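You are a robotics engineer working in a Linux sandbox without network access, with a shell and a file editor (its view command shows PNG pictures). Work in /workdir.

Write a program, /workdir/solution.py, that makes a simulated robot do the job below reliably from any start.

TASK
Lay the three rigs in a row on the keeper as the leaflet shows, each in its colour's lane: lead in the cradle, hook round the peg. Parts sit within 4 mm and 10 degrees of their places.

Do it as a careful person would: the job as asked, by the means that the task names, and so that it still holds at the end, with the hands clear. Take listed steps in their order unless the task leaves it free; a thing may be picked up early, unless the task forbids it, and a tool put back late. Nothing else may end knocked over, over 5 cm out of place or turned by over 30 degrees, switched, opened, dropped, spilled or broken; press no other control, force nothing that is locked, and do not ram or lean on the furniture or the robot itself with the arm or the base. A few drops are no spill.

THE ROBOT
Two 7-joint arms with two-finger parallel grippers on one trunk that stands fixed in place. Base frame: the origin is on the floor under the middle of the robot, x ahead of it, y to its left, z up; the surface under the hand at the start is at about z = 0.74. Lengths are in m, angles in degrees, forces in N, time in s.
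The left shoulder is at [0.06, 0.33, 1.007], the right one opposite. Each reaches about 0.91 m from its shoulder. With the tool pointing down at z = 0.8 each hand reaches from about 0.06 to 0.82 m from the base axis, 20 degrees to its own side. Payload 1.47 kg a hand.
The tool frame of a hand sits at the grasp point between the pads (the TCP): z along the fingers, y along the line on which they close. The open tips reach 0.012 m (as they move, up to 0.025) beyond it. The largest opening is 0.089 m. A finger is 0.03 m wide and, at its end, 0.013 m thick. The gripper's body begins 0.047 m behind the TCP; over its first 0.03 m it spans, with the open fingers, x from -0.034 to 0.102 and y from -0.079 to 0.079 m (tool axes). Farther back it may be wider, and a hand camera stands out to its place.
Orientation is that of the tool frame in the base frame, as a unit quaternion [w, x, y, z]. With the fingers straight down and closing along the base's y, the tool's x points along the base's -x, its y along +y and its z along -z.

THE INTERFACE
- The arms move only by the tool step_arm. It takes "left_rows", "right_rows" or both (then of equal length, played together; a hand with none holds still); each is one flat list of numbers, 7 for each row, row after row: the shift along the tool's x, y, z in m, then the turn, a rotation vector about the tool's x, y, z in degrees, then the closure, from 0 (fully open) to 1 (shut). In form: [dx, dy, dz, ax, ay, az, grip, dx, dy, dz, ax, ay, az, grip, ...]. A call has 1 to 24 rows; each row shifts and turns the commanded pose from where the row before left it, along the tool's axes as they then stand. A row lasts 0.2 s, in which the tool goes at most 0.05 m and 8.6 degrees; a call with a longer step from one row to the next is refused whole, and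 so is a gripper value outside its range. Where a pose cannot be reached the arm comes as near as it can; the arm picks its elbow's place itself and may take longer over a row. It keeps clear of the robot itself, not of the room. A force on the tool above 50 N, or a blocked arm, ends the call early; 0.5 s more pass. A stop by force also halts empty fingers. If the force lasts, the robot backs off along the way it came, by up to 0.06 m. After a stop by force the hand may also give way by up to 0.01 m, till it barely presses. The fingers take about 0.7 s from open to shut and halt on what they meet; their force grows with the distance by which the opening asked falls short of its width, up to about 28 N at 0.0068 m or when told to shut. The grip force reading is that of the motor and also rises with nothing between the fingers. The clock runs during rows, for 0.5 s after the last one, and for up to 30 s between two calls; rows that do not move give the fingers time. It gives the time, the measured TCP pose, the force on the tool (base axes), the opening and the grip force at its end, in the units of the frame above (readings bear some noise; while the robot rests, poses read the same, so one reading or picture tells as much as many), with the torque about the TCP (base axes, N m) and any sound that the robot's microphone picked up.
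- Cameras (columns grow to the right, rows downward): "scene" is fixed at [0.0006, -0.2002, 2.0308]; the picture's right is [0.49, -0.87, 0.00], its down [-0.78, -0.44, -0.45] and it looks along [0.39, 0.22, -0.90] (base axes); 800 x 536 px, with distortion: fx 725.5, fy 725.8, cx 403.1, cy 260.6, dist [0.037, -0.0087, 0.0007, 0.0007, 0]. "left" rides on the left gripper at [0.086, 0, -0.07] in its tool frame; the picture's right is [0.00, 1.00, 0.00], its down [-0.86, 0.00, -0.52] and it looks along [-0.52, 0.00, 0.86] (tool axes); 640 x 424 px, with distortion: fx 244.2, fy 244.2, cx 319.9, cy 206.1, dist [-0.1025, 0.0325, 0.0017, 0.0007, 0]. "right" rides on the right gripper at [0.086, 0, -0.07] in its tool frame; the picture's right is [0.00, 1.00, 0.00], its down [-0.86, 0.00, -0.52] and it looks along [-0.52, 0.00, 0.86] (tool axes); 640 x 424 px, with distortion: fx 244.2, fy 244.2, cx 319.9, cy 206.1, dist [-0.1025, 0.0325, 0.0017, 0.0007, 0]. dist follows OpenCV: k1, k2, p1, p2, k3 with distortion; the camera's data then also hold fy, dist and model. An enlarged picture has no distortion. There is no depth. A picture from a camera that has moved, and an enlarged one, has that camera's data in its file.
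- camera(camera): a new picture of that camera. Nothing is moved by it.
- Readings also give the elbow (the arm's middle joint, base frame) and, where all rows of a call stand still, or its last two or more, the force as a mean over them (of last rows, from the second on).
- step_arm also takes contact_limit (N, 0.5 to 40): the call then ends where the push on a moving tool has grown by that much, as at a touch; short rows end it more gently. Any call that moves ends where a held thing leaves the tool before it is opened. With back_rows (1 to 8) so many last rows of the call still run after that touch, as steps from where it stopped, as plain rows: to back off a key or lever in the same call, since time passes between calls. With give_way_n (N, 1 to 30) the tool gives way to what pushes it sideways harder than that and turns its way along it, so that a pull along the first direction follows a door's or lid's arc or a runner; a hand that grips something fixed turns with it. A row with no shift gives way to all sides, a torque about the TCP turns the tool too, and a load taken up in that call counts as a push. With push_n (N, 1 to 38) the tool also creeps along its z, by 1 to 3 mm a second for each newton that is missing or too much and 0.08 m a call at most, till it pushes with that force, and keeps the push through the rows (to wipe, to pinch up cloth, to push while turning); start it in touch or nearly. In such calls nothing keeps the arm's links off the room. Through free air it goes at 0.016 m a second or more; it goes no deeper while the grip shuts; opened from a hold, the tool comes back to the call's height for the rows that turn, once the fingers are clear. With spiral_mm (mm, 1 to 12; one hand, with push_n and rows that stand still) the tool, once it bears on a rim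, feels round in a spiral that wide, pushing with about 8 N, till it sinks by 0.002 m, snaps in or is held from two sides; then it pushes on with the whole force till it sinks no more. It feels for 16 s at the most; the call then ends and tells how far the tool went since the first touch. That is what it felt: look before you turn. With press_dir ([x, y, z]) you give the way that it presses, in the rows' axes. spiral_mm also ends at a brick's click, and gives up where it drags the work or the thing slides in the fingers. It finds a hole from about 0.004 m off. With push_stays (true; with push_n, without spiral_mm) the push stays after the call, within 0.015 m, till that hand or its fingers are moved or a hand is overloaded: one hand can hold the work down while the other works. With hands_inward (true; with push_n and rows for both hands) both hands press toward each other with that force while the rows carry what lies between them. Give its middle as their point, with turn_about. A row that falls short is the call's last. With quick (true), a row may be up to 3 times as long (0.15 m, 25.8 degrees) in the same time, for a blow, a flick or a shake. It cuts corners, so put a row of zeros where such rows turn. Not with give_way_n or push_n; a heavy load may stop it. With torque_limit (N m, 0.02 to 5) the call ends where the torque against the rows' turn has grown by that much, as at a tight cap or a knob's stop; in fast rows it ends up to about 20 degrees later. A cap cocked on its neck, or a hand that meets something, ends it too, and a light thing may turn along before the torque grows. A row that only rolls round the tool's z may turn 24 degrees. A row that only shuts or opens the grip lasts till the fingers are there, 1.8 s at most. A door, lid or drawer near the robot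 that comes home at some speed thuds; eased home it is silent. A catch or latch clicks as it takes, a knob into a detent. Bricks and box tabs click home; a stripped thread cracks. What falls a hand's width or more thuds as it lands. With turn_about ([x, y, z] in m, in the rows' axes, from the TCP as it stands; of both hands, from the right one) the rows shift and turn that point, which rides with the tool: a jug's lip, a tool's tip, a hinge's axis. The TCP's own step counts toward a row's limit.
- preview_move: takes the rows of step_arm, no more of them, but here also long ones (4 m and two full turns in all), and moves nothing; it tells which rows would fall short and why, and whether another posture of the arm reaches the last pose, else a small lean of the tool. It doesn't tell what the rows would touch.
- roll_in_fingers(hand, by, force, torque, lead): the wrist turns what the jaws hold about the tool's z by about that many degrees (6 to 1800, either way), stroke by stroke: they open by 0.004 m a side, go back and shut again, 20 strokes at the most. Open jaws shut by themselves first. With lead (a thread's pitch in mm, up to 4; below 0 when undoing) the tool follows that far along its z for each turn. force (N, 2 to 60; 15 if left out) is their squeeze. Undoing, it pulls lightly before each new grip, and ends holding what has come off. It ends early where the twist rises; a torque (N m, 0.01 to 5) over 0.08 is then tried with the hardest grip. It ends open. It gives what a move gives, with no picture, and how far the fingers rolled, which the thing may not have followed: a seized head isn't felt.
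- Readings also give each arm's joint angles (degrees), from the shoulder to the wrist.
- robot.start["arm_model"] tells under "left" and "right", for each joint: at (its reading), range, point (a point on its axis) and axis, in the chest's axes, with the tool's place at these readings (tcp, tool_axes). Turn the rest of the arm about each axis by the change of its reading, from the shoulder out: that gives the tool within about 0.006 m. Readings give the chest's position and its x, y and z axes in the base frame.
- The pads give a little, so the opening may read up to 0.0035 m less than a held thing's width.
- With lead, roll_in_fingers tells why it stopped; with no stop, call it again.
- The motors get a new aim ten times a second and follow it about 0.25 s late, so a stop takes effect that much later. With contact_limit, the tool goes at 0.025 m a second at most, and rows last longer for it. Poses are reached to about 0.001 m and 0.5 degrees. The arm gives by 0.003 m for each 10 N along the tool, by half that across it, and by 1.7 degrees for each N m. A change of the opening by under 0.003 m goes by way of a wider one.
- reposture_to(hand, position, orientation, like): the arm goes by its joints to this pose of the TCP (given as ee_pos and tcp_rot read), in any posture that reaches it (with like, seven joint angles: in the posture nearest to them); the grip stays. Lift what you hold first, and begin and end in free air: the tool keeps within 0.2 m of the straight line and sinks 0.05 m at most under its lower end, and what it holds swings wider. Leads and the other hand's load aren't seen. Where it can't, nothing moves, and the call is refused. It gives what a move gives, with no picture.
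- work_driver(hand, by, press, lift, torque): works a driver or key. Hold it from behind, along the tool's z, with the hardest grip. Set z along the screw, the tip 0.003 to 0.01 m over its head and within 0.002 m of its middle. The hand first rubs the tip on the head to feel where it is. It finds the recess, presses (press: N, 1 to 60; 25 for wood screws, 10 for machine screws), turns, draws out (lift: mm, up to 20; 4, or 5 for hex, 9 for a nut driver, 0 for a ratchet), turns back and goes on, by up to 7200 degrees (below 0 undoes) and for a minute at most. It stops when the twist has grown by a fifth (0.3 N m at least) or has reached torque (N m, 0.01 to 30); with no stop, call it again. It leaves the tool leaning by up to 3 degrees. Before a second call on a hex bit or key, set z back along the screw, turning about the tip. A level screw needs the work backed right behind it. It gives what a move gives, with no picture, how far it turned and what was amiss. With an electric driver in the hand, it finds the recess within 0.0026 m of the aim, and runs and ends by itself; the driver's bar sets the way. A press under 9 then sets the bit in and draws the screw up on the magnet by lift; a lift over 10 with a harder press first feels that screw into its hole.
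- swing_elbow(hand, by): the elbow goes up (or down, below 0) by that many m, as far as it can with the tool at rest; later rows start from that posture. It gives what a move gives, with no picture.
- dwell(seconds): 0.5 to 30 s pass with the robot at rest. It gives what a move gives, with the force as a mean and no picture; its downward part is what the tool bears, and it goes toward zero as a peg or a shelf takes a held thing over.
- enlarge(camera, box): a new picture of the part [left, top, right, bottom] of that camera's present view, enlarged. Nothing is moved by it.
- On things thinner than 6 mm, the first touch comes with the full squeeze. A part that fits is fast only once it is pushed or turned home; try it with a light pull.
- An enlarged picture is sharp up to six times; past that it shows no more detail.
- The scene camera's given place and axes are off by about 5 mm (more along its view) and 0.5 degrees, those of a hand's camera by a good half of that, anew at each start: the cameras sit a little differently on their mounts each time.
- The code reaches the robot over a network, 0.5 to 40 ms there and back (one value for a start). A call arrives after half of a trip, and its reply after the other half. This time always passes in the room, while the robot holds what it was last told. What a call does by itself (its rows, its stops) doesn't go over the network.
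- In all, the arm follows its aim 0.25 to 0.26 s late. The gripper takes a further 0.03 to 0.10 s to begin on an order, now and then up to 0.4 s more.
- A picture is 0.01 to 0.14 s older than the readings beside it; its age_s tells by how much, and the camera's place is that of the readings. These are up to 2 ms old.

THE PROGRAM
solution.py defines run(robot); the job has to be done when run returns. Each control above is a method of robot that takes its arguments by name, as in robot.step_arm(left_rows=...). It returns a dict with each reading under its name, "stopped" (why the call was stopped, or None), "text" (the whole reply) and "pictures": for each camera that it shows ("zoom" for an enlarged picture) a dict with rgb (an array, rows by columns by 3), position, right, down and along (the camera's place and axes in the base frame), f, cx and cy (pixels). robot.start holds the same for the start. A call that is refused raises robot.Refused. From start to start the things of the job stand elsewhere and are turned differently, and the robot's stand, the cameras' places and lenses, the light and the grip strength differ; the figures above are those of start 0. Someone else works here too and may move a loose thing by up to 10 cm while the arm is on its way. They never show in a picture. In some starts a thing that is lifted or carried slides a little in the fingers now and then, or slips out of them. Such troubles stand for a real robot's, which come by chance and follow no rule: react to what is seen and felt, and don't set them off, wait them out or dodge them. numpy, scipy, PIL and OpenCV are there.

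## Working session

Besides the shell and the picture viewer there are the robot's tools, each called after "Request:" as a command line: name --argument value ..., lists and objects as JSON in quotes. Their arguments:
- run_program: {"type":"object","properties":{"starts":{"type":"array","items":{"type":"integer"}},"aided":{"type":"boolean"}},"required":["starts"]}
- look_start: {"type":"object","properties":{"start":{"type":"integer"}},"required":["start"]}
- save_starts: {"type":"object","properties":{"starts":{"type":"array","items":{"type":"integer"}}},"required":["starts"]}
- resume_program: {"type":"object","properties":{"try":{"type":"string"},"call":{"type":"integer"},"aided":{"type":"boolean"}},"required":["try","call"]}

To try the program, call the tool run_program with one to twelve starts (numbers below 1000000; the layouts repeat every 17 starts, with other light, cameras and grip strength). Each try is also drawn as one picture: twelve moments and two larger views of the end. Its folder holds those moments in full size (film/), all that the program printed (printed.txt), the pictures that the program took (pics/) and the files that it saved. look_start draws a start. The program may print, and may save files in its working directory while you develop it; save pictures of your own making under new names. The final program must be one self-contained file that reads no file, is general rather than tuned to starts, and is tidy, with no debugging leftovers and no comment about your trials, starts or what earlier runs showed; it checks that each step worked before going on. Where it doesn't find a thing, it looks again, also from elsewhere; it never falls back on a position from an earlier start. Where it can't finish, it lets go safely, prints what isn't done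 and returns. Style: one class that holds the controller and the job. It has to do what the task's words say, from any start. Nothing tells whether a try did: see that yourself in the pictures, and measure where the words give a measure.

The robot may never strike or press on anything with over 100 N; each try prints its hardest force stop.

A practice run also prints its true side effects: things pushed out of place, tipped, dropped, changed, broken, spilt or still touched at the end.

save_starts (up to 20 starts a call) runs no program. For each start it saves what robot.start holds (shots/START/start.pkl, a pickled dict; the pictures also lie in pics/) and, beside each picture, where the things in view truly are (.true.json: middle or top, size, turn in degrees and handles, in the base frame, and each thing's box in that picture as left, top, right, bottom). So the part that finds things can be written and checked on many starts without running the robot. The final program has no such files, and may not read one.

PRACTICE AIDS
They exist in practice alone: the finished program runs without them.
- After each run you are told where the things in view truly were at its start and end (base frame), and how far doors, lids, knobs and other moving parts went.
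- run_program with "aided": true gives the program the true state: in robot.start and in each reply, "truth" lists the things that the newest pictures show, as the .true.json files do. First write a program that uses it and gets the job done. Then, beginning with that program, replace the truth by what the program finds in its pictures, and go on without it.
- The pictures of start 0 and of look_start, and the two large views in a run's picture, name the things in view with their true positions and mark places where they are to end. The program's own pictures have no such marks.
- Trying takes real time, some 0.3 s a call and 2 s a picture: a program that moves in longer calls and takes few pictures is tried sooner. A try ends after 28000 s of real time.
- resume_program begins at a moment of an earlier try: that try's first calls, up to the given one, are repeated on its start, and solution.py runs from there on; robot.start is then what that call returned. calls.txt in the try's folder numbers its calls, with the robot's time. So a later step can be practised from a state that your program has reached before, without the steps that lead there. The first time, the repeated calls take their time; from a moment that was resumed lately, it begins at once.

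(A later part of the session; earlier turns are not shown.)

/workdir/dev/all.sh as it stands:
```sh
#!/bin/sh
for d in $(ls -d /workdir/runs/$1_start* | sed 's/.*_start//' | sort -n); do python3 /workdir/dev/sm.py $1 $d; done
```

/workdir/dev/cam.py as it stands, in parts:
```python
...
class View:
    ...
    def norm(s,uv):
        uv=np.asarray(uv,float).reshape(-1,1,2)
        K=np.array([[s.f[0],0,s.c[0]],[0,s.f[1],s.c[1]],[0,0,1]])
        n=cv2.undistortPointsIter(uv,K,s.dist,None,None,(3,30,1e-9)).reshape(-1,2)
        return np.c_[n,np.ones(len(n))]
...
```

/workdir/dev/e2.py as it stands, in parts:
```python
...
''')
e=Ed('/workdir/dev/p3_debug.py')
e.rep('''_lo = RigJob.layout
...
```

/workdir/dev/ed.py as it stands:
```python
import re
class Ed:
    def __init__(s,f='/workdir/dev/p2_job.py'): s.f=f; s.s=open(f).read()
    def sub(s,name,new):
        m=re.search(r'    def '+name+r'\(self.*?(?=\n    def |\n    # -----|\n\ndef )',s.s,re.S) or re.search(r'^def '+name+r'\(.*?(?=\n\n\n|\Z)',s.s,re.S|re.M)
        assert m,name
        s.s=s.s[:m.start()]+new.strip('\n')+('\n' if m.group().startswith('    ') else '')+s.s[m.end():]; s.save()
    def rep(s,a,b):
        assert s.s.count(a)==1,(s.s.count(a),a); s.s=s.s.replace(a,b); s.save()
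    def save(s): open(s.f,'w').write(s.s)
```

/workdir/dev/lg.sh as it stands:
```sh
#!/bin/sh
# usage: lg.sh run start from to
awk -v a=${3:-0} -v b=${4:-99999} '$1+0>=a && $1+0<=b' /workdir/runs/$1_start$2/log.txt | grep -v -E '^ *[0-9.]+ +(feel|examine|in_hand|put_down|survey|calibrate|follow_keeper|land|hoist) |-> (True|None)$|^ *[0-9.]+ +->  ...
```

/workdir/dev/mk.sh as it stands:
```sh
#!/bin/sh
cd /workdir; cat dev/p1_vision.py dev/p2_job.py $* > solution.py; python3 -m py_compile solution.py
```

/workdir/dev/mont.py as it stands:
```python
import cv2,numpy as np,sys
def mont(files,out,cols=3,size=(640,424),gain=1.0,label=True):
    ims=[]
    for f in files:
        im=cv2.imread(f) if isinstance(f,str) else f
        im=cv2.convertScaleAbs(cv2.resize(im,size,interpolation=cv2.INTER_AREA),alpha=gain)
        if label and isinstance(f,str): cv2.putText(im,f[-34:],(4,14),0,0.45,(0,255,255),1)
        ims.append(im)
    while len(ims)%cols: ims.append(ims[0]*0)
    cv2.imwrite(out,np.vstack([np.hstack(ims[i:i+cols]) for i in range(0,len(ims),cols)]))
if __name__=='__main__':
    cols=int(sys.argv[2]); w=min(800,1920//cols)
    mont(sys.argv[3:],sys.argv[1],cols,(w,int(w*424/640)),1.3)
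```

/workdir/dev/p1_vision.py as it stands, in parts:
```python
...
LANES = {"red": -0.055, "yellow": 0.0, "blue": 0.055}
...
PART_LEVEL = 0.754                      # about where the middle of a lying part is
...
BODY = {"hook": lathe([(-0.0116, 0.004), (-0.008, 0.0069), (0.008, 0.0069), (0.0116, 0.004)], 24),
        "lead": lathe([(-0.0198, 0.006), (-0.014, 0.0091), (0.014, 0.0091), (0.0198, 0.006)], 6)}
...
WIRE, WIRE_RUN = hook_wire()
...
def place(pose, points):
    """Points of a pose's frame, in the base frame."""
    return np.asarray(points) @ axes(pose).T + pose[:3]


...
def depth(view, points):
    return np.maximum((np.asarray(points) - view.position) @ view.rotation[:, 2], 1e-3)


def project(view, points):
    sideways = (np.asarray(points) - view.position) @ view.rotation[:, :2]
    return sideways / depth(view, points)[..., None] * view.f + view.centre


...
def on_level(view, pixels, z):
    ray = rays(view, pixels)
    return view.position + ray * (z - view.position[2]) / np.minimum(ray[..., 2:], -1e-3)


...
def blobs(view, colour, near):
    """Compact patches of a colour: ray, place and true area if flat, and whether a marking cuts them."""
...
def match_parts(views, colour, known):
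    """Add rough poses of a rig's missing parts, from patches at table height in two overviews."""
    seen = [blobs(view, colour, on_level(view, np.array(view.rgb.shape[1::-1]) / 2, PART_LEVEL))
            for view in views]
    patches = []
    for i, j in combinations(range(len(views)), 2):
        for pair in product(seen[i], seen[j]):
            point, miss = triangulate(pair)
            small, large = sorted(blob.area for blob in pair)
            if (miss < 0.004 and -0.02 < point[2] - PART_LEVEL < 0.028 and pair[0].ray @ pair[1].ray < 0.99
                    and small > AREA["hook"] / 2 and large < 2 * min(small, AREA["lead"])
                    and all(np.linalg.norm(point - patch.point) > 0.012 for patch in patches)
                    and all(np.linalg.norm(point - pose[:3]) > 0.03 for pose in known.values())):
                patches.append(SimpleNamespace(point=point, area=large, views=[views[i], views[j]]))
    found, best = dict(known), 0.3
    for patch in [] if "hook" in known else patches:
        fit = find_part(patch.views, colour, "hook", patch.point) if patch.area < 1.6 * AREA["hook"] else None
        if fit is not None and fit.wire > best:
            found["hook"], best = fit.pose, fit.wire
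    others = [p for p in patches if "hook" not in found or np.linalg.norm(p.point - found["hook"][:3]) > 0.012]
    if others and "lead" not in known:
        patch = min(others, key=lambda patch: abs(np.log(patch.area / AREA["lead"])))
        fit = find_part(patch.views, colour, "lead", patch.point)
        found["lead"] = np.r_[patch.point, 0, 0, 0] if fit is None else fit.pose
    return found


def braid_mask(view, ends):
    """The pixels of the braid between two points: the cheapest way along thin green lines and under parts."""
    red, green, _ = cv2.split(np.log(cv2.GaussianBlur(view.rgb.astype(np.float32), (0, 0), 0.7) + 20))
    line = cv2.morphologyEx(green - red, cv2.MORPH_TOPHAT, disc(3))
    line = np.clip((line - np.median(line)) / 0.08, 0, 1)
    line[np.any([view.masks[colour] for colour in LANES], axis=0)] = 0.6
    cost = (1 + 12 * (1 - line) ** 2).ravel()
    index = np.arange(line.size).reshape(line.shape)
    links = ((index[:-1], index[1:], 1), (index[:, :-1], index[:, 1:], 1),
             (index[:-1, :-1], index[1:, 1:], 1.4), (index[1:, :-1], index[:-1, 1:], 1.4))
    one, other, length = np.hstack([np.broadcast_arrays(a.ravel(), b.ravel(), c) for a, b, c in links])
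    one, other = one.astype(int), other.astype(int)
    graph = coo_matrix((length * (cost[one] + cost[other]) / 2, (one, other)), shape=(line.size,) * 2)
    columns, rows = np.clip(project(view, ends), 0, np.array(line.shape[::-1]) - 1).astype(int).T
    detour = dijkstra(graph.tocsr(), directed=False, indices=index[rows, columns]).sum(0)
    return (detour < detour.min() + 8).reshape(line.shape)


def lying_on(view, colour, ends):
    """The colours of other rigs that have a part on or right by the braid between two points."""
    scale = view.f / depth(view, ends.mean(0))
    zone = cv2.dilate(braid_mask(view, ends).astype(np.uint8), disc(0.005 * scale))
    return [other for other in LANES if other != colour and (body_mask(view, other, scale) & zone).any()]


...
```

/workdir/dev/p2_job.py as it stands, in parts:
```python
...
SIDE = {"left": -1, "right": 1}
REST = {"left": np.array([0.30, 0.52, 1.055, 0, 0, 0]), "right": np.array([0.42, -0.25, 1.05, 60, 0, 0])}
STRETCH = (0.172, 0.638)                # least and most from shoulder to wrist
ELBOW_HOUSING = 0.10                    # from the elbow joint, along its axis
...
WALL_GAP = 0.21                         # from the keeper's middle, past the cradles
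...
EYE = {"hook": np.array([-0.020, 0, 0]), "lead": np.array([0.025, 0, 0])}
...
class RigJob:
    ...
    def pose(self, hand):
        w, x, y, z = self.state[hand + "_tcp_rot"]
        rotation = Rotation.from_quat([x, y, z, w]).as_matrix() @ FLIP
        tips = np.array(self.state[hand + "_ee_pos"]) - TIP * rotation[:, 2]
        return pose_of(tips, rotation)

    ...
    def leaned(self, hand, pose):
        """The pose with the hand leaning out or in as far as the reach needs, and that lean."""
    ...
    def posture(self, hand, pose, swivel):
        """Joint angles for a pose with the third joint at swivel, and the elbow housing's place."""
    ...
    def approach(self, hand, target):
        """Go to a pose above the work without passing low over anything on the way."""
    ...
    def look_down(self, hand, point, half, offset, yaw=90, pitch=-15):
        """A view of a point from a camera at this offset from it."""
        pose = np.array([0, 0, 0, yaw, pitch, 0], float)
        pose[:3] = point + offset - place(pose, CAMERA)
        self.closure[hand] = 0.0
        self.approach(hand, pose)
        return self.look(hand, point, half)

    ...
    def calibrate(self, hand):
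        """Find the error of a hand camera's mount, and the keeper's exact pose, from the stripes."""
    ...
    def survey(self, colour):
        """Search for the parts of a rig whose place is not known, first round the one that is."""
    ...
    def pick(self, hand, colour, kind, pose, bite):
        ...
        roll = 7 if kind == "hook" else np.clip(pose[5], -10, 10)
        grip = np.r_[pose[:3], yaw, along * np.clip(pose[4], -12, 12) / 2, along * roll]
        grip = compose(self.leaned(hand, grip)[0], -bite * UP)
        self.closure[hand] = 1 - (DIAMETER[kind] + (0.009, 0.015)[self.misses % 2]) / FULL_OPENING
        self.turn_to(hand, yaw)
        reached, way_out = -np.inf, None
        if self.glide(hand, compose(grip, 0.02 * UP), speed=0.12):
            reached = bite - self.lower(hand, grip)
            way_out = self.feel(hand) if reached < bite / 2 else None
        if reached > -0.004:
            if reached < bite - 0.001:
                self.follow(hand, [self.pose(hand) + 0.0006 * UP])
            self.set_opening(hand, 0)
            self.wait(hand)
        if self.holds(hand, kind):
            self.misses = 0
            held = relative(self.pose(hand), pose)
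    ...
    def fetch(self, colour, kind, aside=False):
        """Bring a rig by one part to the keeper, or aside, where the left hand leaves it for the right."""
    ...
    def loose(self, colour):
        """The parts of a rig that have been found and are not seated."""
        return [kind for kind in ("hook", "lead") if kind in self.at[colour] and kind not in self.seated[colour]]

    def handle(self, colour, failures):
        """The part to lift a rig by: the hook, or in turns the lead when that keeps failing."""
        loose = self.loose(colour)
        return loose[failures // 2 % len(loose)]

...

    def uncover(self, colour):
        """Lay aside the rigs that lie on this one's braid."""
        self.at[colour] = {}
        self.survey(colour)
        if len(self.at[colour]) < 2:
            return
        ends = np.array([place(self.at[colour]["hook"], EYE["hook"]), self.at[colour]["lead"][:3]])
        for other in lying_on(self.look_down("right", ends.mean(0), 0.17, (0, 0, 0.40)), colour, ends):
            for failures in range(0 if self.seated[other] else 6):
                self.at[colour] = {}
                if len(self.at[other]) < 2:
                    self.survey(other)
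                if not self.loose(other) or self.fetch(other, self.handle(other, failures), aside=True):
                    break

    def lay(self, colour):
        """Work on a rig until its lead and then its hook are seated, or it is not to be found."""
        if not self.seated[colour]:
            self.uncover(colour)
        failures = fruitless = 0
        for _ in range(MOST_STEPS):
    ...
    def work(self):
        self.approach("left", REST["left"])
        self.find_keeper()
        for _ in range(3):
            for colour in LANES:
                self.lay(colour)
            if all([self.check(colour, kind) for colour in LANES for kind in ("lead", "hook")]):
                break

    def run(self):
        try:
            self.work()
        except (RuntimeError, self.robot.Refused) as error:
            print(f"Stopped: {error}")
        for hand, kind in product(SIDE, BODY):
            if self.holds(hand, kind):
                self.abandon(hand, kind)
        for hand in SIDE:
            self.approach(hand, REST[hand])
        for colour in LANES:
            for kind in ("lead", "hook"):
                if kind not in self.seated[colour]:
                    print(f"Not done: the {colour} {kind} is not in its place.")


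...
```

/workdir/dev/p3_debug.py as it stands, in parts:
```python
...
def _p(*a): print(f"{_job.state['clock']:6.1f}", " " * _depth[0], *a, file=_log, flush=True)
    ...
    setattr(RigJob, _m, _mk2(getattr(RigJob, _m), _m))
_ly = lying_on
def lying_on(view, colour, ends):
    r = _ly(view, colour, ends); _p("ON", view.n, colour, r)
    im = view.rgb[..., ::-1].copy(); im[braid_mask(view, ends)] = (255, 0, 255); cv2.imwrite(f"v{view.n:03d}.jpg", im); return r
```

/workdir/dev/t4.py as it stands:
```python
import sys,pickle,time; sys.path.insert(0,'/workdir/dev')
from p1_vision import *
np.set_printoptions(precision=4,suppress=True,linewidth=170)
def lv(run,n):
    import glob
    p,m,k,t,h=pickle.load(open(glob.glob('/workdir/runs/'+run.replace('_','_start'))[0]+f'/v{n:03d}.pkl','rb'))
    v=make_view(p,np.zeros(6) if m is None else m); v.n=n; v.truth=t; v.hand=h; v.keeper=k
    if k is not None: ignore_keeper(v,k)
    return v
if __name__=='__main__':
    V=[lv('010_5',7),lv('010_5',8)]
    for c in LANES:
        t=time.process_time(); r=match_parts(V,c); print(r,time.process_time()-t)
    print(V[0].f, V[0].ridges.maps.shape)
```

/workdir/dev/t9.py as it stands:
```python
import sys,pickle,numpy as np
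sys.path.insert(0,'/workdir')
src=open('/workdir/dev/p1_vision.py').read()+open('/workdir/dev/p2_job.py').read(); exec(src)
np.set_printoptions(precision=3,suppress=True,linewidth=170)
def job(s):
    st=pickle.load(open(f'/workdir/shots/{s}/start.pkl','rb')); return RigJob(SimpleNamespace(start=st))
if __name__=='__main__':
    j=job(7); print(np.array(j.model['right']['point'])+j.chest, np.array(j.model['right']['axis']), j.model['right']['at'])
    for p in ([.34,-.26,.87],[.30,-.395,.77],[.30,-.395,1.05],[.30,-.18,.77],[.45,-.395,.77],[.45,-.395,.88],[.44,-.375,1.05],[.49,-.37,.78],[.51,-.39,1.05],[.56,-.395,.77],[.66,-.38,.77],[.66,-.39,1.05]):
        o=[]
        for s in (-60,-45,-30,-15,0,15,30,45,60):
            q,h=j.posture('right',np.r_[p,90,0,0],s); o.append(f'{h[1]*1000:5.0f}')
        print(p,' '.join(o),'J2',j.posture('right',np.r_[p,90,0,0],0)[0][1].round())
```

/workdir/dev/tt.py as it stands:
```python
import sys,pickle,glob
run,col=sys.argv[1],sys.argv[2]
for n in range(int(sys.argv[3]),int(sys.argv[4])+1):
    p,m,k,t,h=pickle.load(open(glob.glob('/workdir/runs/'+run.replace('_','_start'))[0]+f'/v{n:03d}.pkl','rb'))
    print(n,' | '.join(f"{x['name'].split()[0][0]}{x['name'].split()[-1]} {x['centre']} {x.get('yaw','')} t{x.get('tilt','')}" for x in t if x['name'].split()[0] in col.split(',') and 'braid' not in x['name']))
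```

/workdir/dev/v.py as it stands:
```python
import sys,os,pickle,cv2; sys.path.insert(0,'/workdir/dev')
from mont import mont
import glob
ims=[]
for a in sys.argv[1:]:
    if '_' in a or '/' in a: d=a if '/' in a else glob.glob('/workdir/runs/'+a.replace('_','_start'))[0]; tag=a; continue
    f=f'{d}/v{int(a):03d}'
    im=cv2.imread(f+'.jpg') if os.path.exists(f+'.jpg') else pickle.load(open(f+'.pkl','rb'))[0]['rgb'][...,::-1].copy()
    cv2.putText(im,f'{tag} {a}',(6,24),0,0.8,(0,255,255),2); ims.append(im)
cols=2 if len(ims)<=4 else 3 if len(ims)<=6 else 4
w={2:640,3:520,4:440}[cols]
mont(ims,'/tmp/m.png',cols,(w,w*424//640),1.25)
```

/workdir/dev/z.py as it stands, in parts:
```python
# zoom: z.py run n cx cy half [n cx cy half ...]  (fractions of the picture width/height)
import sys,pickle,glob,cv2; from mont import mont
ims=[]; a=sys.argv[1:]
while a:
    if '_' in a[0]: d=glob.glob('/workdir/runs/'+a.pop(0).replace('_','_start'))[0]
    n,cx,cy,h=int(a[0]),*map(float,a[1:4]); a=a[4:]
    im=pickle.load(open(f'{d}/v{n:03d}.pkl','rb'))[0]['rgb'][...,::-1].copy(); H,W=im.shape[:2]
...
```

Request:
run_program --starts '[2,13,15]' --aided true

```text
start 2: the program ran to its end; ended at 958 s after 685 calls; force stops 0; side effects: none; picture: runs/020_start2/film.png
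truly, at the start (base frame, m): red beaded hook middle [0.513, -0.115, 0.751], turned 146.0 degrees; red lead weight middle [0.558, 0.07, 0.748], turned -164.0 degrees; yellow beaded hook middle [0.35, 0.03, 0.754], turned -2.0 degrees; yellow lead weight middle [0.357, -0.115, 0.757], turned 31.0 degrees; blue beaded hook middle [0.562, 0.144, 0.745], turned 179.0 degrees; blue lead weight middle [0.525, -0.027, 0.748], turned 74.0 degrees; yellow rig braid middle [0.36, -0.059, 0.75]; blue rig braid middle [0.52, 0.052, 0.743]; rig parts board middle [0.372, 0.002, 0.747], turned -93.0 degrees; red rig braid middle [0.526, -0.002, 0.747]; rig leaflet middle [0.719, -0.201, 0.873], turned -90.0 degrees; rig keeper middle [0.36, -0.38, 0.753], turned -90.0 degrees
truly, at the end (base frame, m): red beaded hook middle [0.307, -0.264, 0.759], turned -91.0 degrees; red lead weight middle [0.298, -0.497, 0.76], turned -91.0 degrees; yellow beaded hook middle [0.362, -0.264, 0.759], turned -91.0 degrees; yellow lead weight middle [0.354, -0.498, 0.76], turned -91.0 degrees; blue beaded hook middle [0.417, -0.264, 0.759], turned -88.0 degrees; blue lead weight middle [0.409, -0.496, 0.76], turned -90.0 degrees; blue rig braid middle [0.413, -0.38, 0.754]; rig keeper middle [0.36, -0.38, 0.753], turned -90.0 degrees; yellow rig braid middle [0.354, -0.389, 0.753]; red rig braid middle [0.295, -0.385, 0.754]; rig leaflet middle [0.719, -0.201, 0.873], turned -90.0 degrees; rig parts board middle [0.368, 0.001, 0.747], turned -94.0 degrees
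t 958.2 pics 119 {'red': ['hook', 'lead'], 'yellow': ['hook', 'lead'], 'blue': ['hook', 'lead']}

start 13: the program ran to its end; ended at 970 s after 696 calls; force stops 0; side effects: none; picture: runs/020_start13/film.png
truly, at the start (base frame, m): red beaded hook middle [0.61, 0.208, 0.756], turned -67.0 degrees; red lead weight middle [0.6, 0.086, 0.758], turned -127.0 degrees; yellow beaded hook middle [0.495, 0.135, 0.756], turned 17.0 degrees; yellow lead weight middle [0.415, -0.034, 0.757], turned 159.0 degrees; blue beaded hook middle [0.461, 0.17, 0.754], turned -57.0 degrees; blue lead weight middle [0.499, 0.068, 0.757], turned 8.0 degrees; rig keeper middle [0.51, -0.28, 0.753], turned -90.0 degrees; blue rig braid middle [0.506, 0.091, 0.751]; rig parts board middle [0.509, 0.092, 0.747], turned -88.0 degrees; yellow rig braid middle [0.48, 0.049, 0.751]; red rig braid middle [0.609, 0.104, 0.75]
truly, at the end (base frame, m): red beaded hook middle [0.458, -0.165, 0.759], turned -89.0 degrees; red lead weight middle [0.447, -0.397, 0.76], turned -90.0 degrees; yellow beaded hook middle [0.512, -0.164, 0.759], turned -88.0 degrees; yellow lead weight middle [0.503, -0.397, 0.76], turned -90.0 degrees; blue beaded hook middle [0.567, -0.164, 0.759], turned -89.0 degrees; blue lead weight middle [0.559, -0.398, 0.76], turned -90.0 degrees; red rig braid middle [0.452, -0.286, 0.753]; yellow rig braid middle [0.495, -0.279, 0.753]; rig keeper middle [0.51, -0.28, 0.753], turned -90.0 degrees; blue rig braid middle [0.556, -0.286, 0.754]
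t 970.1 pics 123 {'red': ['hook', 'lead'], 'yellow': ['hook', 'lead'], 'blue': ['hook', 'lead']}

start 15: the program ran to its end; ended at 979 s after 672 calls; force stops 0; side effects: none; picture: runs/020_start15/film.png
truly, at the start (base frame, m): red beaded hook middle [0.676, 0.145, 0.745], turned -180.0 degrees; red lead weight middle [0.651, 0.019, 0.757], turned -20.0 degrees; yellow beaded hook middle [0.31, 0.218, 0.745], turned 73.0 degrees; yellow lead weight middle [0.345, 0.064, 0.749], turned -163.0 degrees; blue beaded hook middle [0.427, 0.276, 0.75], turned -58.0 degrees; blue lead weight middle [0.342, 0.144, 0.748], turned 92.0 degrees; blue rig braid middle [0.416, 0.162, 0.75]; yellow rig braid middle [0.347, 0.149, 0.741]; rig parts board middle [0.505, 0.115, 0.747], turned -85.0 degrees; rig keeper middle [0.46, -0.28, 0.753], turned -90.0 degrees; red rig braid middle [0.601, 0.088, 0.75]
truly, at the end (base frame, m): red beaded hook middle [0.407, -0.164, 0.759], turned -91.0 degrees; red lead weight middle [0.398, -0.397, 0.76], turned -90.0 degrees; yellow beaded hook middle [0.462, -0.164, 0.759], turned -91.0 degrees; yellow lead weight middle [0.453, -0.397, 0.76], turned -91.0 degrees; blue beaded hook middle [0.517, -0.163, 0.759], turned -88.0 degrees; blue lead weight middle [0.508, -0.397, 0.76], turned -90.0 degrees; red rig braid middle [0.398, -0.281, 0.753]; yellow rig braid middle [0.45, -0.286, 0.753]; rig keeper middle [0.46, -0.28, 0.753], turned -90.0 degrees; blue rig braid middle [0.505, -0.278, 0.753]
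t 978.5 pics 113 {'red': ['hook', 'lead'], 'yellow': ['hook', 'lead'], 'blue': ['hook', 'lead']}
```

```bash
cd /workdir; dev/all.sh 020 | cut -c1-1800
```

```text
2: cal-right |25 survey:r ONLY(lead) |57 survey:r |64 fetch:rh SIDE(v20) shift |97 fetch:rh |171 lead:r ring-60/t55 shift |220 fetch:rh |271 lead:r ring-60/t122 shift |302 fetch:rh |360 lead:r ring0/t180 ok[89 t180] |396 hook:r ok[89 t0] ok[89 t180] |438 survey:y |448 fetch:yh |505 lead:y ring-60/t120 shift |536 fetch:yh |588 lead:y ring0/t180 ok[89 t180] |624 hook:y ok[89 t0] ok[89 t180] |667 survey:b |677 fetch:bh |737 lead:b ring-60/t125 shift |767 fetch:bh |819 lead:b ring0/t180 ok[90 t180] |854 hook:b ok[92 t0] ok[90 t180] ok[89 t180] ok[89 t0] ok[89 t180] ok[89 t0] ok[90 t180] ok[92 t0] END 958
13: cal-right |28 survey:r |39 fetch:rh cal-left SHORT24 SHORT24 aside LEFT |104 fetch:rh |166 lead:r ring0/t0 ok[90 t0] |204 hook:r SIDE(v25) shift |230 hook:r ok[90 t0] ok[90 t0] |275 survey:y ON:35yellow['blue'] |286 survey:b |293 fetch:bh aside |343 survey:y |351 fetch:yh |408 lead:y ring-60/t129 shift |439 fetch:yh |492 lead:y ring0/t180 ok[90 t180] |526 hook:y ok[92 t0] ok[90 t180] |569 survey:b ONLY(lead) |602 survey:b ONLY(lead) |616 fetch:bl |666 fetch:bh |726 lead:b ring-60/t120 shift |757 fetch:bh |815 lead:b ring0/t180 BAD(v101)[90 t167] |851 nudge:bl ok[90 t180] |865 hook:b ok[91 t0] ok[90 t180] ok[90 t0] ok[91 t0] ok[90 t180] ok[92 t0] ok[90 t180] ok[91 t0] END 963
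15: cal-right |25 survey:r |36 fetch:rh cal-left aside LEFT |107 fetch:rh |172 lead:r ring0/t180 BAD(v23)[90 t169] |215 nudge:rl ok[90 t180] |229 hook:r ok[89 t0] ok[90 t180] |280 survey:y ON:36yellow['blue'] |290 survey:b |297 fetch:bh aside SLIP HOIST-FAIL abandon |327 survey:b |335 fetch:bh aside |385 survey:y |392 fetch:yh |451 lead:y ring60/t120 shift |484 fetch:yh |538 lead:y ring60/t120 shift |569 fetch:yh |623 lead:y ring0/t180 ok[89 t180] |658 hook:y SIDE(v72) shift |693 hook:y ok[89 t0] ok[89 t180] |738 survey:b |749 fetch:bh |806 lead:b ring0/t0 ok[90 t0] |843 hook:b roll_over |863 hook:b ok[92 t1] ok[90 t0] ok[90 t180] ok[89 t0] ok[89 t180] ok[89 t0] ok[90 t0] ok[92 t1] END 972
```

```bash
cd /workdir; W=175 dev/lg.sh 020 13 39 105 | head -24; echo; W=175 dev/lg.sh 020 13 204 231; echo; W=175 dev/lg.sh 020 15 297 328;  W=175 dev/lg.sh 020 15 658 694; python3 dev/v.py 020_2 9 10 020_13 25 35 70 71 020_15 72 36
```

```text
39 ON 9 red []
39 fetch red hook
47 follow left None [.4489 -.1208 .9672 106.1 2.9 0.1] off [-5.1 23.7 5.7] F [-0.2, -0.4, 0.1] w .0887 J3 98.6 cr .000
47 travel left None [.4489 -.1208 .9672 106.1 2.9 0.1] off [-5.1 23.7 5.7] F [-0.2, -0.4, 0.1] w .0887 J3 98.6 cr .000
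50 follow left None [.4340 -.1174 1.0158 70.3 0.9 0.2] off [ 0.5 2.6 -1.1] F [1.4, 5.0, -4.1] w .0887 J3 102.2 cr .000
50 travel left None [.4340 -.1174 1.0158 70.3 0.9 0.2] off [ 0.5 2.6 -1.1] F [1.4, 5.0, -4.1] w .0887 J3 102.2 cr .000
51 keeper 11 [.5029 -.2792 .7519 0.2 0.0 0.0] [ 2.5 -5.4 0.3] [-0.27 -0.23 -0.28] 0.16 [0.51, -0.28, .753]
59 fit [12, 13] red hook [.6056 .1939 .7548 112.9 0.1 0.2] m0.15 w0.91 TRUE [.6063 .1932 .756 ] 113 t0
59 pick left red hook [.6056 .1939 .7548 112.9 0.1 0.2] .004
65 follow left touch [.6048 .1935 .7514 112.6 0.3 7.0] off [-0.4 -0.1 0.6] F [-0.6, -0.1, 0.6] w .0228 J3 1.4 cr .000
67 -> [-.0001 .0000 .0035 0.0 -0.1 -6.8] None
67 layout free left hook way -45 [.407 .105 .749] [.5419 -.0290 .7559 -44.8 0.0 0.0]
100 follow left touch [.5426 -.0281 .7542 -44.7 0.1 20.6] off [-0.3 0.1 8. ] F [0.5, 0.8, 0.3] w .0137 J3 -2.3 cr .000
104 fetch red hook

204 fit [22, 23] red lead [.4474 -.3988 .7603 270.1 -0.3 -2.5] m0.17 w1.00 TRUE [ .447 -.397 0.76 ] 90 t0
204 seat_hook red
209 fit [24, 25] red hook [.5260 -.2415 .7578 63.5 -2.2 13.2] m0.24 w0.86 TRUE [ .5264 -.2416 .757 ] 62 t14
209 pick right red hook [.5260 -.2415 .7578 63.5 -2.2 13.2] .002
218 -> [.0005 .0000 .0010 0.0 -0.8 6.3] [-.9488 -.3158 0. ]
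218 shift right red hook [.0005 .0000 .0010 0.0 -0.8 6.3] [.5288 -.2491 .7589 80.2 0.0 0.0]
225 fol touch [.5293 -.2497 .7568 80.0 1.2 7.7] off [ 0.7 -0.2 11.1] F [0.1, -0.3, 0.8] w .0138 J3 -7.4 cr .014
229 -> False
229 seat_hook red

297 -> {'hook': '[.4260 .2624 .7554 121.4 -0.5 42.8]', 'lead': '[.3410 .1465 .7463 -89.2 3.2 -9.6]'}
297 fetch blue hook
303 fit [39, 40] blue hook [.4262 .2618 .7557 122.4 -3.9 43.2] m0.18 w0.91 TRUE [.4273 .2618 0.75 ] 122 t38
303 pick right blue hook [.4262 .2618 .7557 122.4 -3.9 43.2] .004
308 fol touch [.4256 .2618 .7536 122.8 -2.7 5.3] off [-0.2 -0. 1.9] F [0.3, -0.1, 0.2] w .0233 J3 4.2 cr .000
311 -> [-.0000 .0000 .0007 0.0 -1.2 37.9] None
311 layout free right hook way -45 [.398 .185 .749] [.5325 .0504 .7563 -45.0 0.0 0.0]
323 fol the held thing left th [.3546 .1325 1.0077 -45.1 -0.1 0.0] off [ -0.6 0.2 -46. ] F [-0.1, -0.4, 0.3] w 0.0 J3 -1.3 cr .000
323 -> False
323 abandon right hook
326 -> False
658 fit [69, 70] yellow lead [.4527 -.3986 .7605 269.3 -0.5 -0.8] m0.13 w1.00 TRUE [ .453 -.397 0.76 ] 89 t180
658 seat_hook yellow
663 fit [71, 72] yellow hook [.4812 -.2503 .7593 78.5 0.4 14.1] minf w0.03 TRUE [ .5246 -.2079 .757 ] -33 t14
663 fit [71, 72] yellow hook [.5244 -.2071 .7584 326.5 -2.3 22.2] m0.22 w0.77 TRUE [ .5246 -.2079 .757 ] -33 t14
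663 fit [71, 72] yellow hook [.4625 -.2825 .7605 269.4 11.3 182.0] minf w0.38 TRUE [ .5246 -.2079 .757 ] -33 t14
663 pick right yellow hook [.5244 -.2071 .7584 326.5 -2.3 22.2] .002
672 fol touch [.5238 -.2073 .7575 -33.5 -1.3 7.0] off [-0.8 -0.4 1.1] F [0.0, 0.1, -0.2] w .0229 J3 0.1 cr .016
677 -> [.0004 .0000 .0007 0.0 -1.1 14.9] [-.0397 -.9992 -0. ]
677 shift right yellow hook [.0004 .0000 .0007 0.0 -1.1 14.9] [.4806 -.2496 .7593 80.0 0.0 0.0]
688 fol touch [.4808 -.2497 .7581 80.2 1.4 -0.9] off [ 0.3 0.4 11.6] F [-0.4, 0.3, -0.1] w .0135 J3 0.4 cr .028
692 -> False
692 seat_hook yellow
```

View /tmp/m.png

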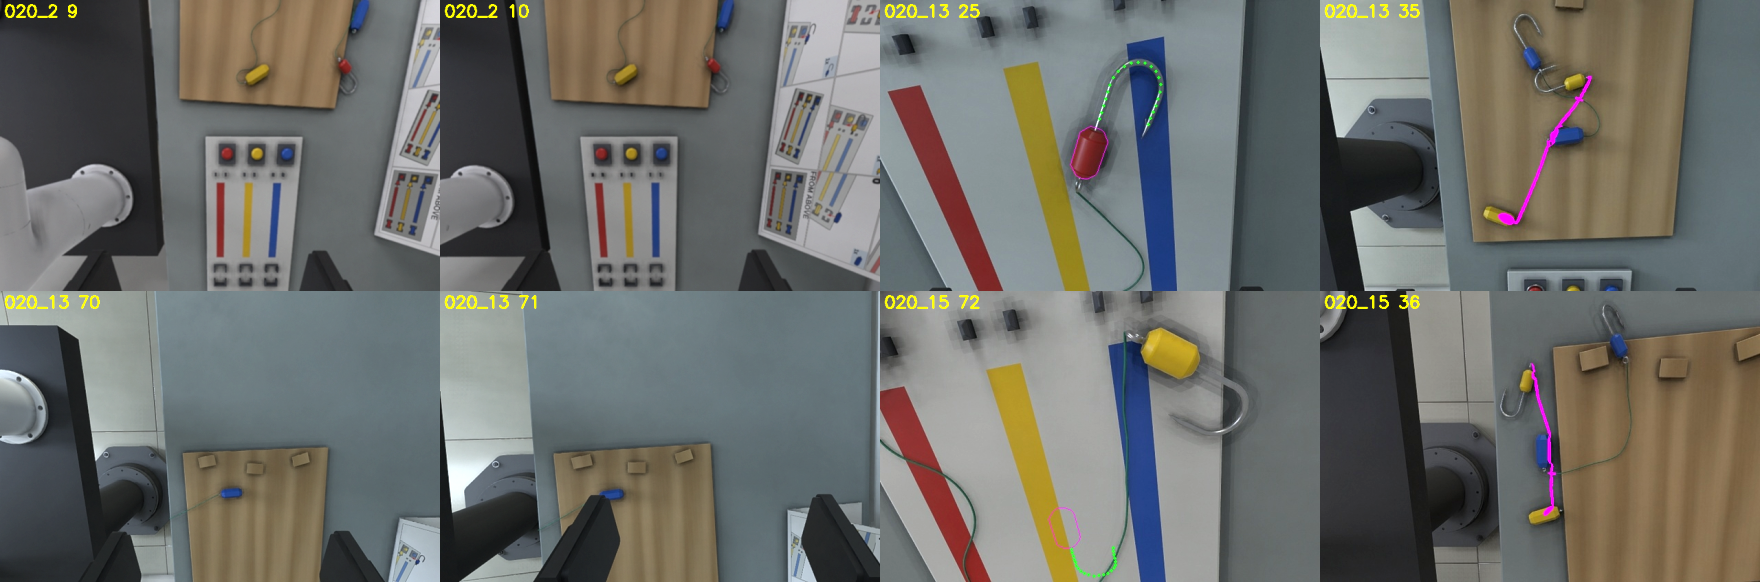

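```bash
cd /workdir; W=175 dev/lg.sh 020 13 286 410 | head -30; python3 dev/tt.py 020_13 blue,yellow 36 66 | cut -c1-200 | awk 'NR<=14 || NR%4==0'; python3 dev/v.py 020_13 37 40 41 42 43 44 45 64
```

```text
286 ON 35 yellow ['blue']
293 -> {'hook': '[.4592 .1548 .7578 123.3 14.8 -18.7]', 'lead': '[.5009 .0687 .7568 -175.1 -4.4 -8.4]'}
293 fetch blue hook
299 fit [38, 39] blue hook [.4598 .1553 .7543 122.6 10.5 -26.8] m0.19 w0.36 TRUE [.4601 .1549 .754 ] 123 t13
299 fit [38, 39] blue hook [.4595 .1555 .7552 123.2 -0.1 14.8] m0.15 w1.00 TRUE [.4601 .1549 .754 ] 123 t13
299 pick right blue hook [.4595 .1555 .7552 123.2 -0.1 14.8] .004
306 -> [-.0009 .0000 .0041 0.0 0.0 7.5] None
306 layout free right hook way -45 [.407 .105 .749] [.5419 -.0290 .7559 -44.8 0.0 0.0]
339 fol touch [.5433 -.0294 .7510 -44.8 -0.2 6.4] off [ 0.4 -0. 11.2] F [-0.7, 0.8, 1.3] w .0141 J3 -1.3 cr .000
351 -> {'hook': '[.4957 .0134 .7581 345.8 3.8 12.8]', 'lead': '[.4305 .0693 .7550 113.8 8.7 8.9]'}
351 fetch yellow hook
359 fit [42, 43] yellow hook [.4961 .0130 .7557 348.9 1.4 1.1] m0.21 w0.90 TRUE [.497 .0125 .756 ] -12 t1
359 pick right yellow hook [.4961 .0130 .7557 348.9 1.4 1.1] .004
365 -> [-.0003 .0000 .0044 0.0 0.7 -5.9] None
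365 layout keep yellow hook [.4305 .0693 .7550 113.8 8.7 8.9] way 123 [ 0.68 -.399 0.74 ] [.5308 -.2491 .7589 80.2 0.0 0.0]
385 follow_keeper
386 keeper 44 [.5021 -.2803 .7519 -0.1 0.0 0.0] [-1.2 1.6 0.2] [-0.32 -0.21 0.1 ] 0.35 [0.51, -0.28, .753]
386 -> .
386 layout keep yellow hook [.4305 .0693 .7550 113.8 8.7 8.9] way 123 [ 0.68 -.399 0.74 ] [.5308 -.2491 .7589 80.2 0.0 0.0]
404 fol touch [.5301 -.2476 .7574 80.2 -0.8 20.1] off [0.7 0.9 8.5] F [0.5, 0.5, 0.2] w .0138 J3 -13.0 cr .002
408 seat_lead yellow
36 yhook [0.495, 0.135, 0.756] 17.0 t2 | yweight [0.415, -0.034, 0.757] 159.0 t0 | bhook [0.461, 0.17, 0.754] -57.0 t13 | bweight [0.499, 0.068, 0.757] 7.0 t6
37 yhook [0.495, 0.135, 0.756] 17.0 t2 | yweight [0.415, -0.034, 0.757] 159.0 t0 | bhook [0.461, 0.17, 0.754] -57.0 t13 | bweight [0.499, 0.068, 0.757] 7.0 t6
38 yhook [0.495, 0.135, 0.756] 17.0 t2 | yweight [0.415, -0.034, 0.757] 159.0 t0 | bhook [0.461, 0.17, 0.754] -57.0 t13 | bweight [0.499, 0.068, 0.757] 7.0 t6
39 yhook [0.495, 0.135, 0.756] 17.0 t2 | yweight [0.415, -0.034, 0.757] 159.0 t0 | bhook [0.461, 0.17, 0.754] -57.0 t13 | bweight [0.499, 0.068, 0.757] 7.0 t6
40 yhook [0.507, 0.001, 0.756] 168.0 t1 | yweight [0.43, 0.072, 0.757] -70.0 t60 | bhook [0.544, -0.044, 0.754] 136.0 t13 | bweight [0.455, 0.093, 0.757] 127.0 t120
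41 yhook [0.507, 0.001, 0.756] 168.0 t1 | yweight [0.43, 0.072, 0.757] -70.0 t60 | bhook [0.544, -0.044, 0.754] 136.0 t13 | bweight [0.455, 0.093, 0.757] 127.0 t120
42 yhook [0.507, 0.001, 0.756] 168.0 t1 | yweight [0.43, 0.072, 0.757] -70.0 t60 | bhook [0.544, -0.044, 0.754] 136.0 t13 | bweight [0.455, 0.093, 0.757] 127.0 t120
43 yhook [0.507, 0.001, 0.756] 168.0 t1 | yweight [0.43, 0.072, 0.757] -70.0 t60 | bhook [0.544, -0.044, 0.754] 136.0 t13 | bweight [0.455, 0.093, 0.757] 127.0 t120
44 yhook [0.689, -0.365, 1.055] -90.0 t10 | yweight [0.69, -0.37, 0.827] 73.0 t83 | bhook [0.322, 0.113, 0.619] 178.0 t90 | bweight [0.455, 0.169, 0.757] 5.0 t120
45 yhook [0.543, -0.238, 0.757] -102.0 t14 | yweight [0.662, -0.361, 0.748] -56.0 t120 | bhook [0.322, 0.113, 0.619] 178.0 t90 | bweight [0.455, 0.169, 0.757] 5.0 t120
46 yhook [0.543, -0.238, 0.757] -102.0 t14 | yweight [0.662, -0.361, 0.748] -56.0 t120 | bhook [0.322, 0.113, 0.619] 178.0 t90 | bweight [0.455, 0.169, 0.757] 5.0 t120
47 yhook [0.543, -0.236, 0.757] -106.0 t14 | yweight [0.663, -0.361, 0.786] -56.0 t129 | bhook [0.322, 0.113, 0.619] 178.0 t90 | bweight [0.455, 0.169, 0.757] 5.0 t120
48 yhook [0.543, -0.236, 0.757] -106.0 t14 | yweight [0.663, -0.361, 0.786] -56.0 t129 | bhook [0.322, 0.113, 0.619] 178.0 t90 | bweight [0.455, 0.169, 0.757] 5.0 t120
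49 yhook [0.543, -0.236, 0.757] -106.0 t14 | yweight [0.651, -0.34, 0.748] -19.0 t120 | bhook [0.322, 0.113, 0.619] 178.0 t90 | bweight [0.455, 0.169, 0.757] 5.0 t120
51 yhook [0.677, -0.371, 1.053] -90.0 t6 | yweight [0.685, -0.411, 0.826] -21.0 t93 | bhook [0.322, 0.113, 0.619] 178.0 t90 | bweight [0.455, 0.169, 0.757] 5.0 t120
55 yhook [0.543, -0.239, 0.757] -99.0 t13 | yweight [0.66, -0.364, 0.788] -94.0 t180 | bhook [0.322, 0.113, 0.619] 178.0 t90 | bweight [0.455, 0.169, 0.757] 5.0 t120
59 yhook [0.543, -0.239, 0.757] -99.0 t13 | yweight [0.503, -0.397, 0.76] -90.0 t180 | bhook [0.322, 0.113, 0.619] 178.0 t90 | bweight [0.455, 0.169, 0.757] 5.0 t120
63 yhook [0.512, -0.164, 0.759] -88.0 t0 | yweight [0.503, -0.397, 0.76] -90.0 t180 | bhook [0.322, 0.113, 0.619] 178.0 t90 | bweight [0.455, 0.169, 0.757] 5.0 t120
```

View /tmp/m.png

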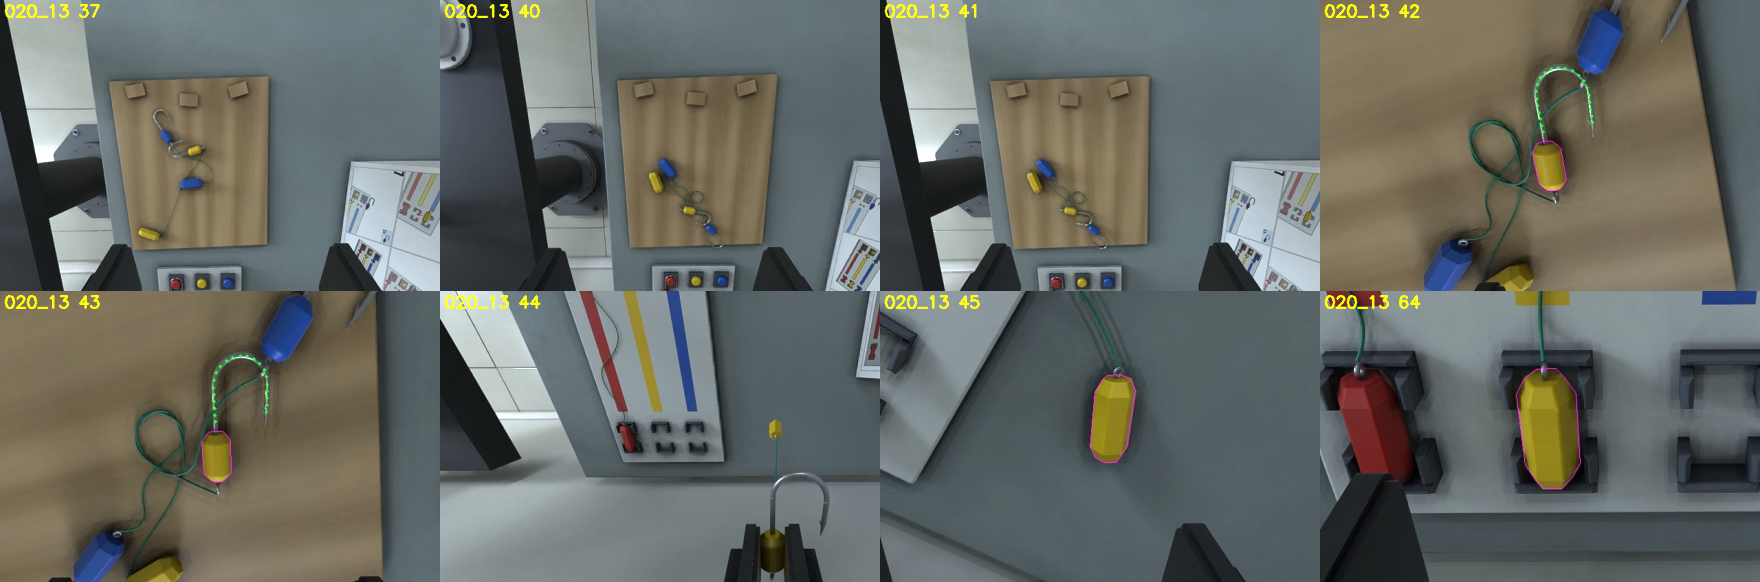

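```bash
cd /workdir/dev; cat > td.py <<'E'
from t4 import *
import p1_vision as P
run=sys.argv[1]; c=sys.argv[2]; V=[lv(run,int(n)) for n in sys.argv[3:]]
f=P.find_part
def fp(views,colour,kind,near):
    r=f(views,colour,kind,near); print([v.n for v in views],kind,near,None if r is None else (r.pose,round(r.wire,2),round(r.misfit*1000,2))); return r
P.find_part=fp
for v in V: print(v.n,v.position,[(b.spot[:2].round(3),int(b.area*1e6)) for b in blobs(v,c,on_level(v,np.array([320,212]),PART_LEVEL)) if b.area>1e-4])
print(match_parts(V,c,{}))
E
python3 td.py 020_2 red 7 8 9 10 11 12 13 14 15 16 | cut -c1-220; python3 td.py 020_2 red 17 18 | cut -c1-220; python3 z.py 020_2 9 505 95 45 10 400 95 45
```

```text
7 [0.2964 0.0498 1.2117] [(array([ 0.509, -0.101]), 235), (array([0.55 , 0.069]), 565)]
8 [0.4153 0.0495 1.2126] [(array([ 0.507, -0.101]), 271), (array([0.552, 0.07 ]), 604)]
9 [ 0.2958 -0.2204  1.2126] [(array([ 0.507, -0.1  ]), 281)]
10 [ 0.4156 -0.2183  1.2113] [(array([ 0.507, -0.1  ]), 299)]
11 [0.2968 0.1896 1.2119] [(array([0.551, 0.072]), 580)]
12 [0.416  0.1907 1.2123] [(array([ 0.508, -0.101]), 244), (array([0.552, 0.072]), 604)]
13 [ 0.2964 -0.0803  1.2117] [(array([ 0.508, -0.101]), 264), (array([0.551, 0.067]), 549)]
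14 [ 0.4165 -0.0802  1.2124] [(array([ 0.508, -0.1  ]), 286), (array([0.553, 0.068]), 571)]
15 [ 0.2959 -0.3404  1.2119] []
16 [ 0.4187 -0.3381  1.2108] []
[7, 8] hook [ 0.5065 -0.0997  0.7588] (array([  0.5061,  -0.099 ,   0.7592, 140.1175, -22.377 , -75.4556]), np.float32(0.11), inf)
[7, 8] lead [0.5535 0.0701 0.7485] (array([   0.5535,    0.0699,    0.7478, -164.7126,   -7.7518,   -7.3904]), 1.0, np.float64(0.26))
{'lead': array([   0.5535,    0.0699,    0.7478, -164.7126,   -7.7518,   -7.3904])}
17 [0.4161 0.0502 1.2119] [(array([ 0.508, -0.101]), 267), (array([0.552, 0.07 ]), 612)]
18 [0.4161 0.1897 1.2118] [(array([ 0.508, -0.102]), 245), (array([0.552, 0.072]), 602)]
[17, 18] hook [ 0.5072 -0.0995  0.7572] (array([  0.506 ,  -0.1001,   0.7562,  97.9076, -28.3229,  75.1913]), np.float32(0.77), 0.0)
[17, 18] lead [0.5536 0.0702 0.7486] (array([   0.554 ,    0.07  ,    0.7466, -163.8112,   -2.712 ,    9.1395]), 1.0, inf)
{'hook': array([  0.506 ,  -0.1001,   0.7562,  97.9076, -28.3229,  75.1913]), 'lead': array([   0.554 ,    0.07  ,    0.7466, -163.8112,   -2.712 ,    9.1395])}
```

```bash
cd /workdir/dev; cat > e3.py <<'E'
from ed import Ed
e=Ed('/workdir/dev/p1_vision.py')
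e.rep("for i, j in combinations(range(len(views)), 2):","for i, j in combinations(reversed(range(len(views))), 2):")
e.sub('lying_on','''
def meets_braid(view, braid, hook):
    """Whether a hook with this pose touches a braid's pixels, or nearly."""
    outline = project(view, place(hook, np.vstack([BODY["hook"], WIRE])))
    return cKDTree(braid).query(outline)[0].min() < 0.004 * view.f / depth(view, hook[:3])
''')
e.rep("def braid_mask(view, ends):","def trace_braid(view, ends):")
e.rep("    return (detour < detour.min() + 8).reshape(line.shape)","    return np.argwhere((detour < detour.min() + 8).reshape(line.shape))[:, ::-1]")
e=Ed()
e.rep('''REST = {"left": np.array([0.30, 0.52, 1.055, 0, 0, 0]), "right": np.array([0.42, -0.25, 1.05, 60, 0, 0])}
''','')
e.sub('use','''
    def park(self, hand):
        """Take a hand out of the other one's way."""
        rest = np.array([0.30, 0.52, 1.055] if hand == "left" else [0.50, self.wall + 0.15, 1.20])
        if np.linalg.norm(self.pose(hand)[:3] - rest) > 0.02:
            self.approach(hand, np.r_[rest, 0, 0, 0])

    def use(self, hand):
        """Make room for this hand, and see that its camera is calibrated."""
        self.park("left" if hand == "right" else "right")
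        if hand not in self.mount:
            self.calibrate(hand)
''')
e.rep('self.approach("left", REST["left"])','self.park("left")')
e.rep('self.approach(hand, REST[hand])','self.park(hand)')
e.rep("if reached < bite / 2 else None","if reached < bite - 0.0015 else None")
e.sub('uncover','''
    def uncover(self, colour):
        """Lay aside any rig whose hook lies on this one's braid and would be caught up by it."""
        self.at[colour] = {}
        self.survey(colour)
        if len(self.at[colour]) < 2:
            return
        ends = np.array([place(self.at[colour]["hook"], EYE["hook"]), self.at[colour]["lead"][:3]])
        view = self.look_down("right", ends.mean(0), 0.17, (0, -0.03, 0.40))
        braid, views = trace_braid(view, ends), self.views + [view]
        for other in (each for each in LANES if each != colour and not self.seated[each]):
            self.at[other] = match_parts(views, other, {})
            if "hook" in self.at[other] and meets_braid(view, braid, self.at[other]["hook"]):
                self.at[colour] = {}
                for failures in range(6):
                    if len(self.at[other]) < 2:
                        self.survey(other)
                    if not self.loose(other) or self.fetch(other, self.handle(other, failures), aside=True):
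                        break
''')
e=Ed('/workdir/dev/p3_debug.py')
e.rep('''_ly = lying_on
def lying_on(view, colour, ends):
    r = _ly(view, colour, ends); _p("ON", view.n, colour, r)
    im = view.rgb[..., ::-1].copy(); im[braid_mask(view, ends)] = (255, 0, 255); cv2.imwrite(f"v{view.n:03d}.jpg", im); return r''','''_ly = meets_braid
def meets_braid(view, braid, hook):
    r = _ly(view, braid, hook); _p("ON", view.n, "yes" if r else "[]")
    im = view.rgb[..., ::-1].copy(); im[braid[:, 1], braid[:, 0]] = (255, 0, 255)
    for u in project(view, place(hook, WIRE)): cv2.circle(im, tuple(int(x) for x in u.round()), 1, (0, 255, 0), -1)
    cv2.imwrite(f"v{view.n:03d}.jpg", im); return r''')
E
python3 e3.py; ./mk.sh dev/p3_debug.py; python3 td.py 020_2 red 7 8 9 10 | tail -4| cut -c1-220; cat > tc.py <<'E'
from t9 import *
j=job(7)
for ky in (-0.28,-0.33,-0.38):
    j.wall=ky-WALL_GAP; p=np.array([0.5,j.wall+0.15,1.2,0,0,0])
    print(j.leaned('right',p)[1],[round(float(j.posture('right',p,s)[1][1]-j.wall),3) for s in (-15,0,15)],j.posture('right',p,0)[0].round())
E
python3 tc.py
```

```text
10 [ 0.4156 -0.2183  1.2113] [(array([ 0.507, -0.1  ]), 299)]
[10, 9] hook [ 0.5072 -0.1003  0.7545] (array([  0.5072,  -0.1003,   0.7548, 323.417 ,  18.2028,   4.5578]), np.float32(0.83), np.float64(0.27))
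[8, 7] lead [0.5535 0.0701 0.7485] (array([   0.5535,    0.0699,    0.7478, -164.7126,   -7.7518,   -7.3905]), 1.0, np.float64(0.26))
{'hook': array([  0.5072,  -0.1003,   0.7548, 323.417 ,  18.2028,   4.5578]), 'lead': array([   0.5535,    0.0699,    0.7478, -164.7126,   -7.7518,   -7.3905])}
0 [0.06, 0.059, 0.057] [ -1.   1.   0.  72.  -0. 107.  -1.]
0 [0.105, 0.102, 0.1] [ -8.   2.   0.  71.  -0. 107.  -8.]
0 [0.15, 0.145, 0.141] [-14.   4.   0.  68.  -0. 107. -14.]
```

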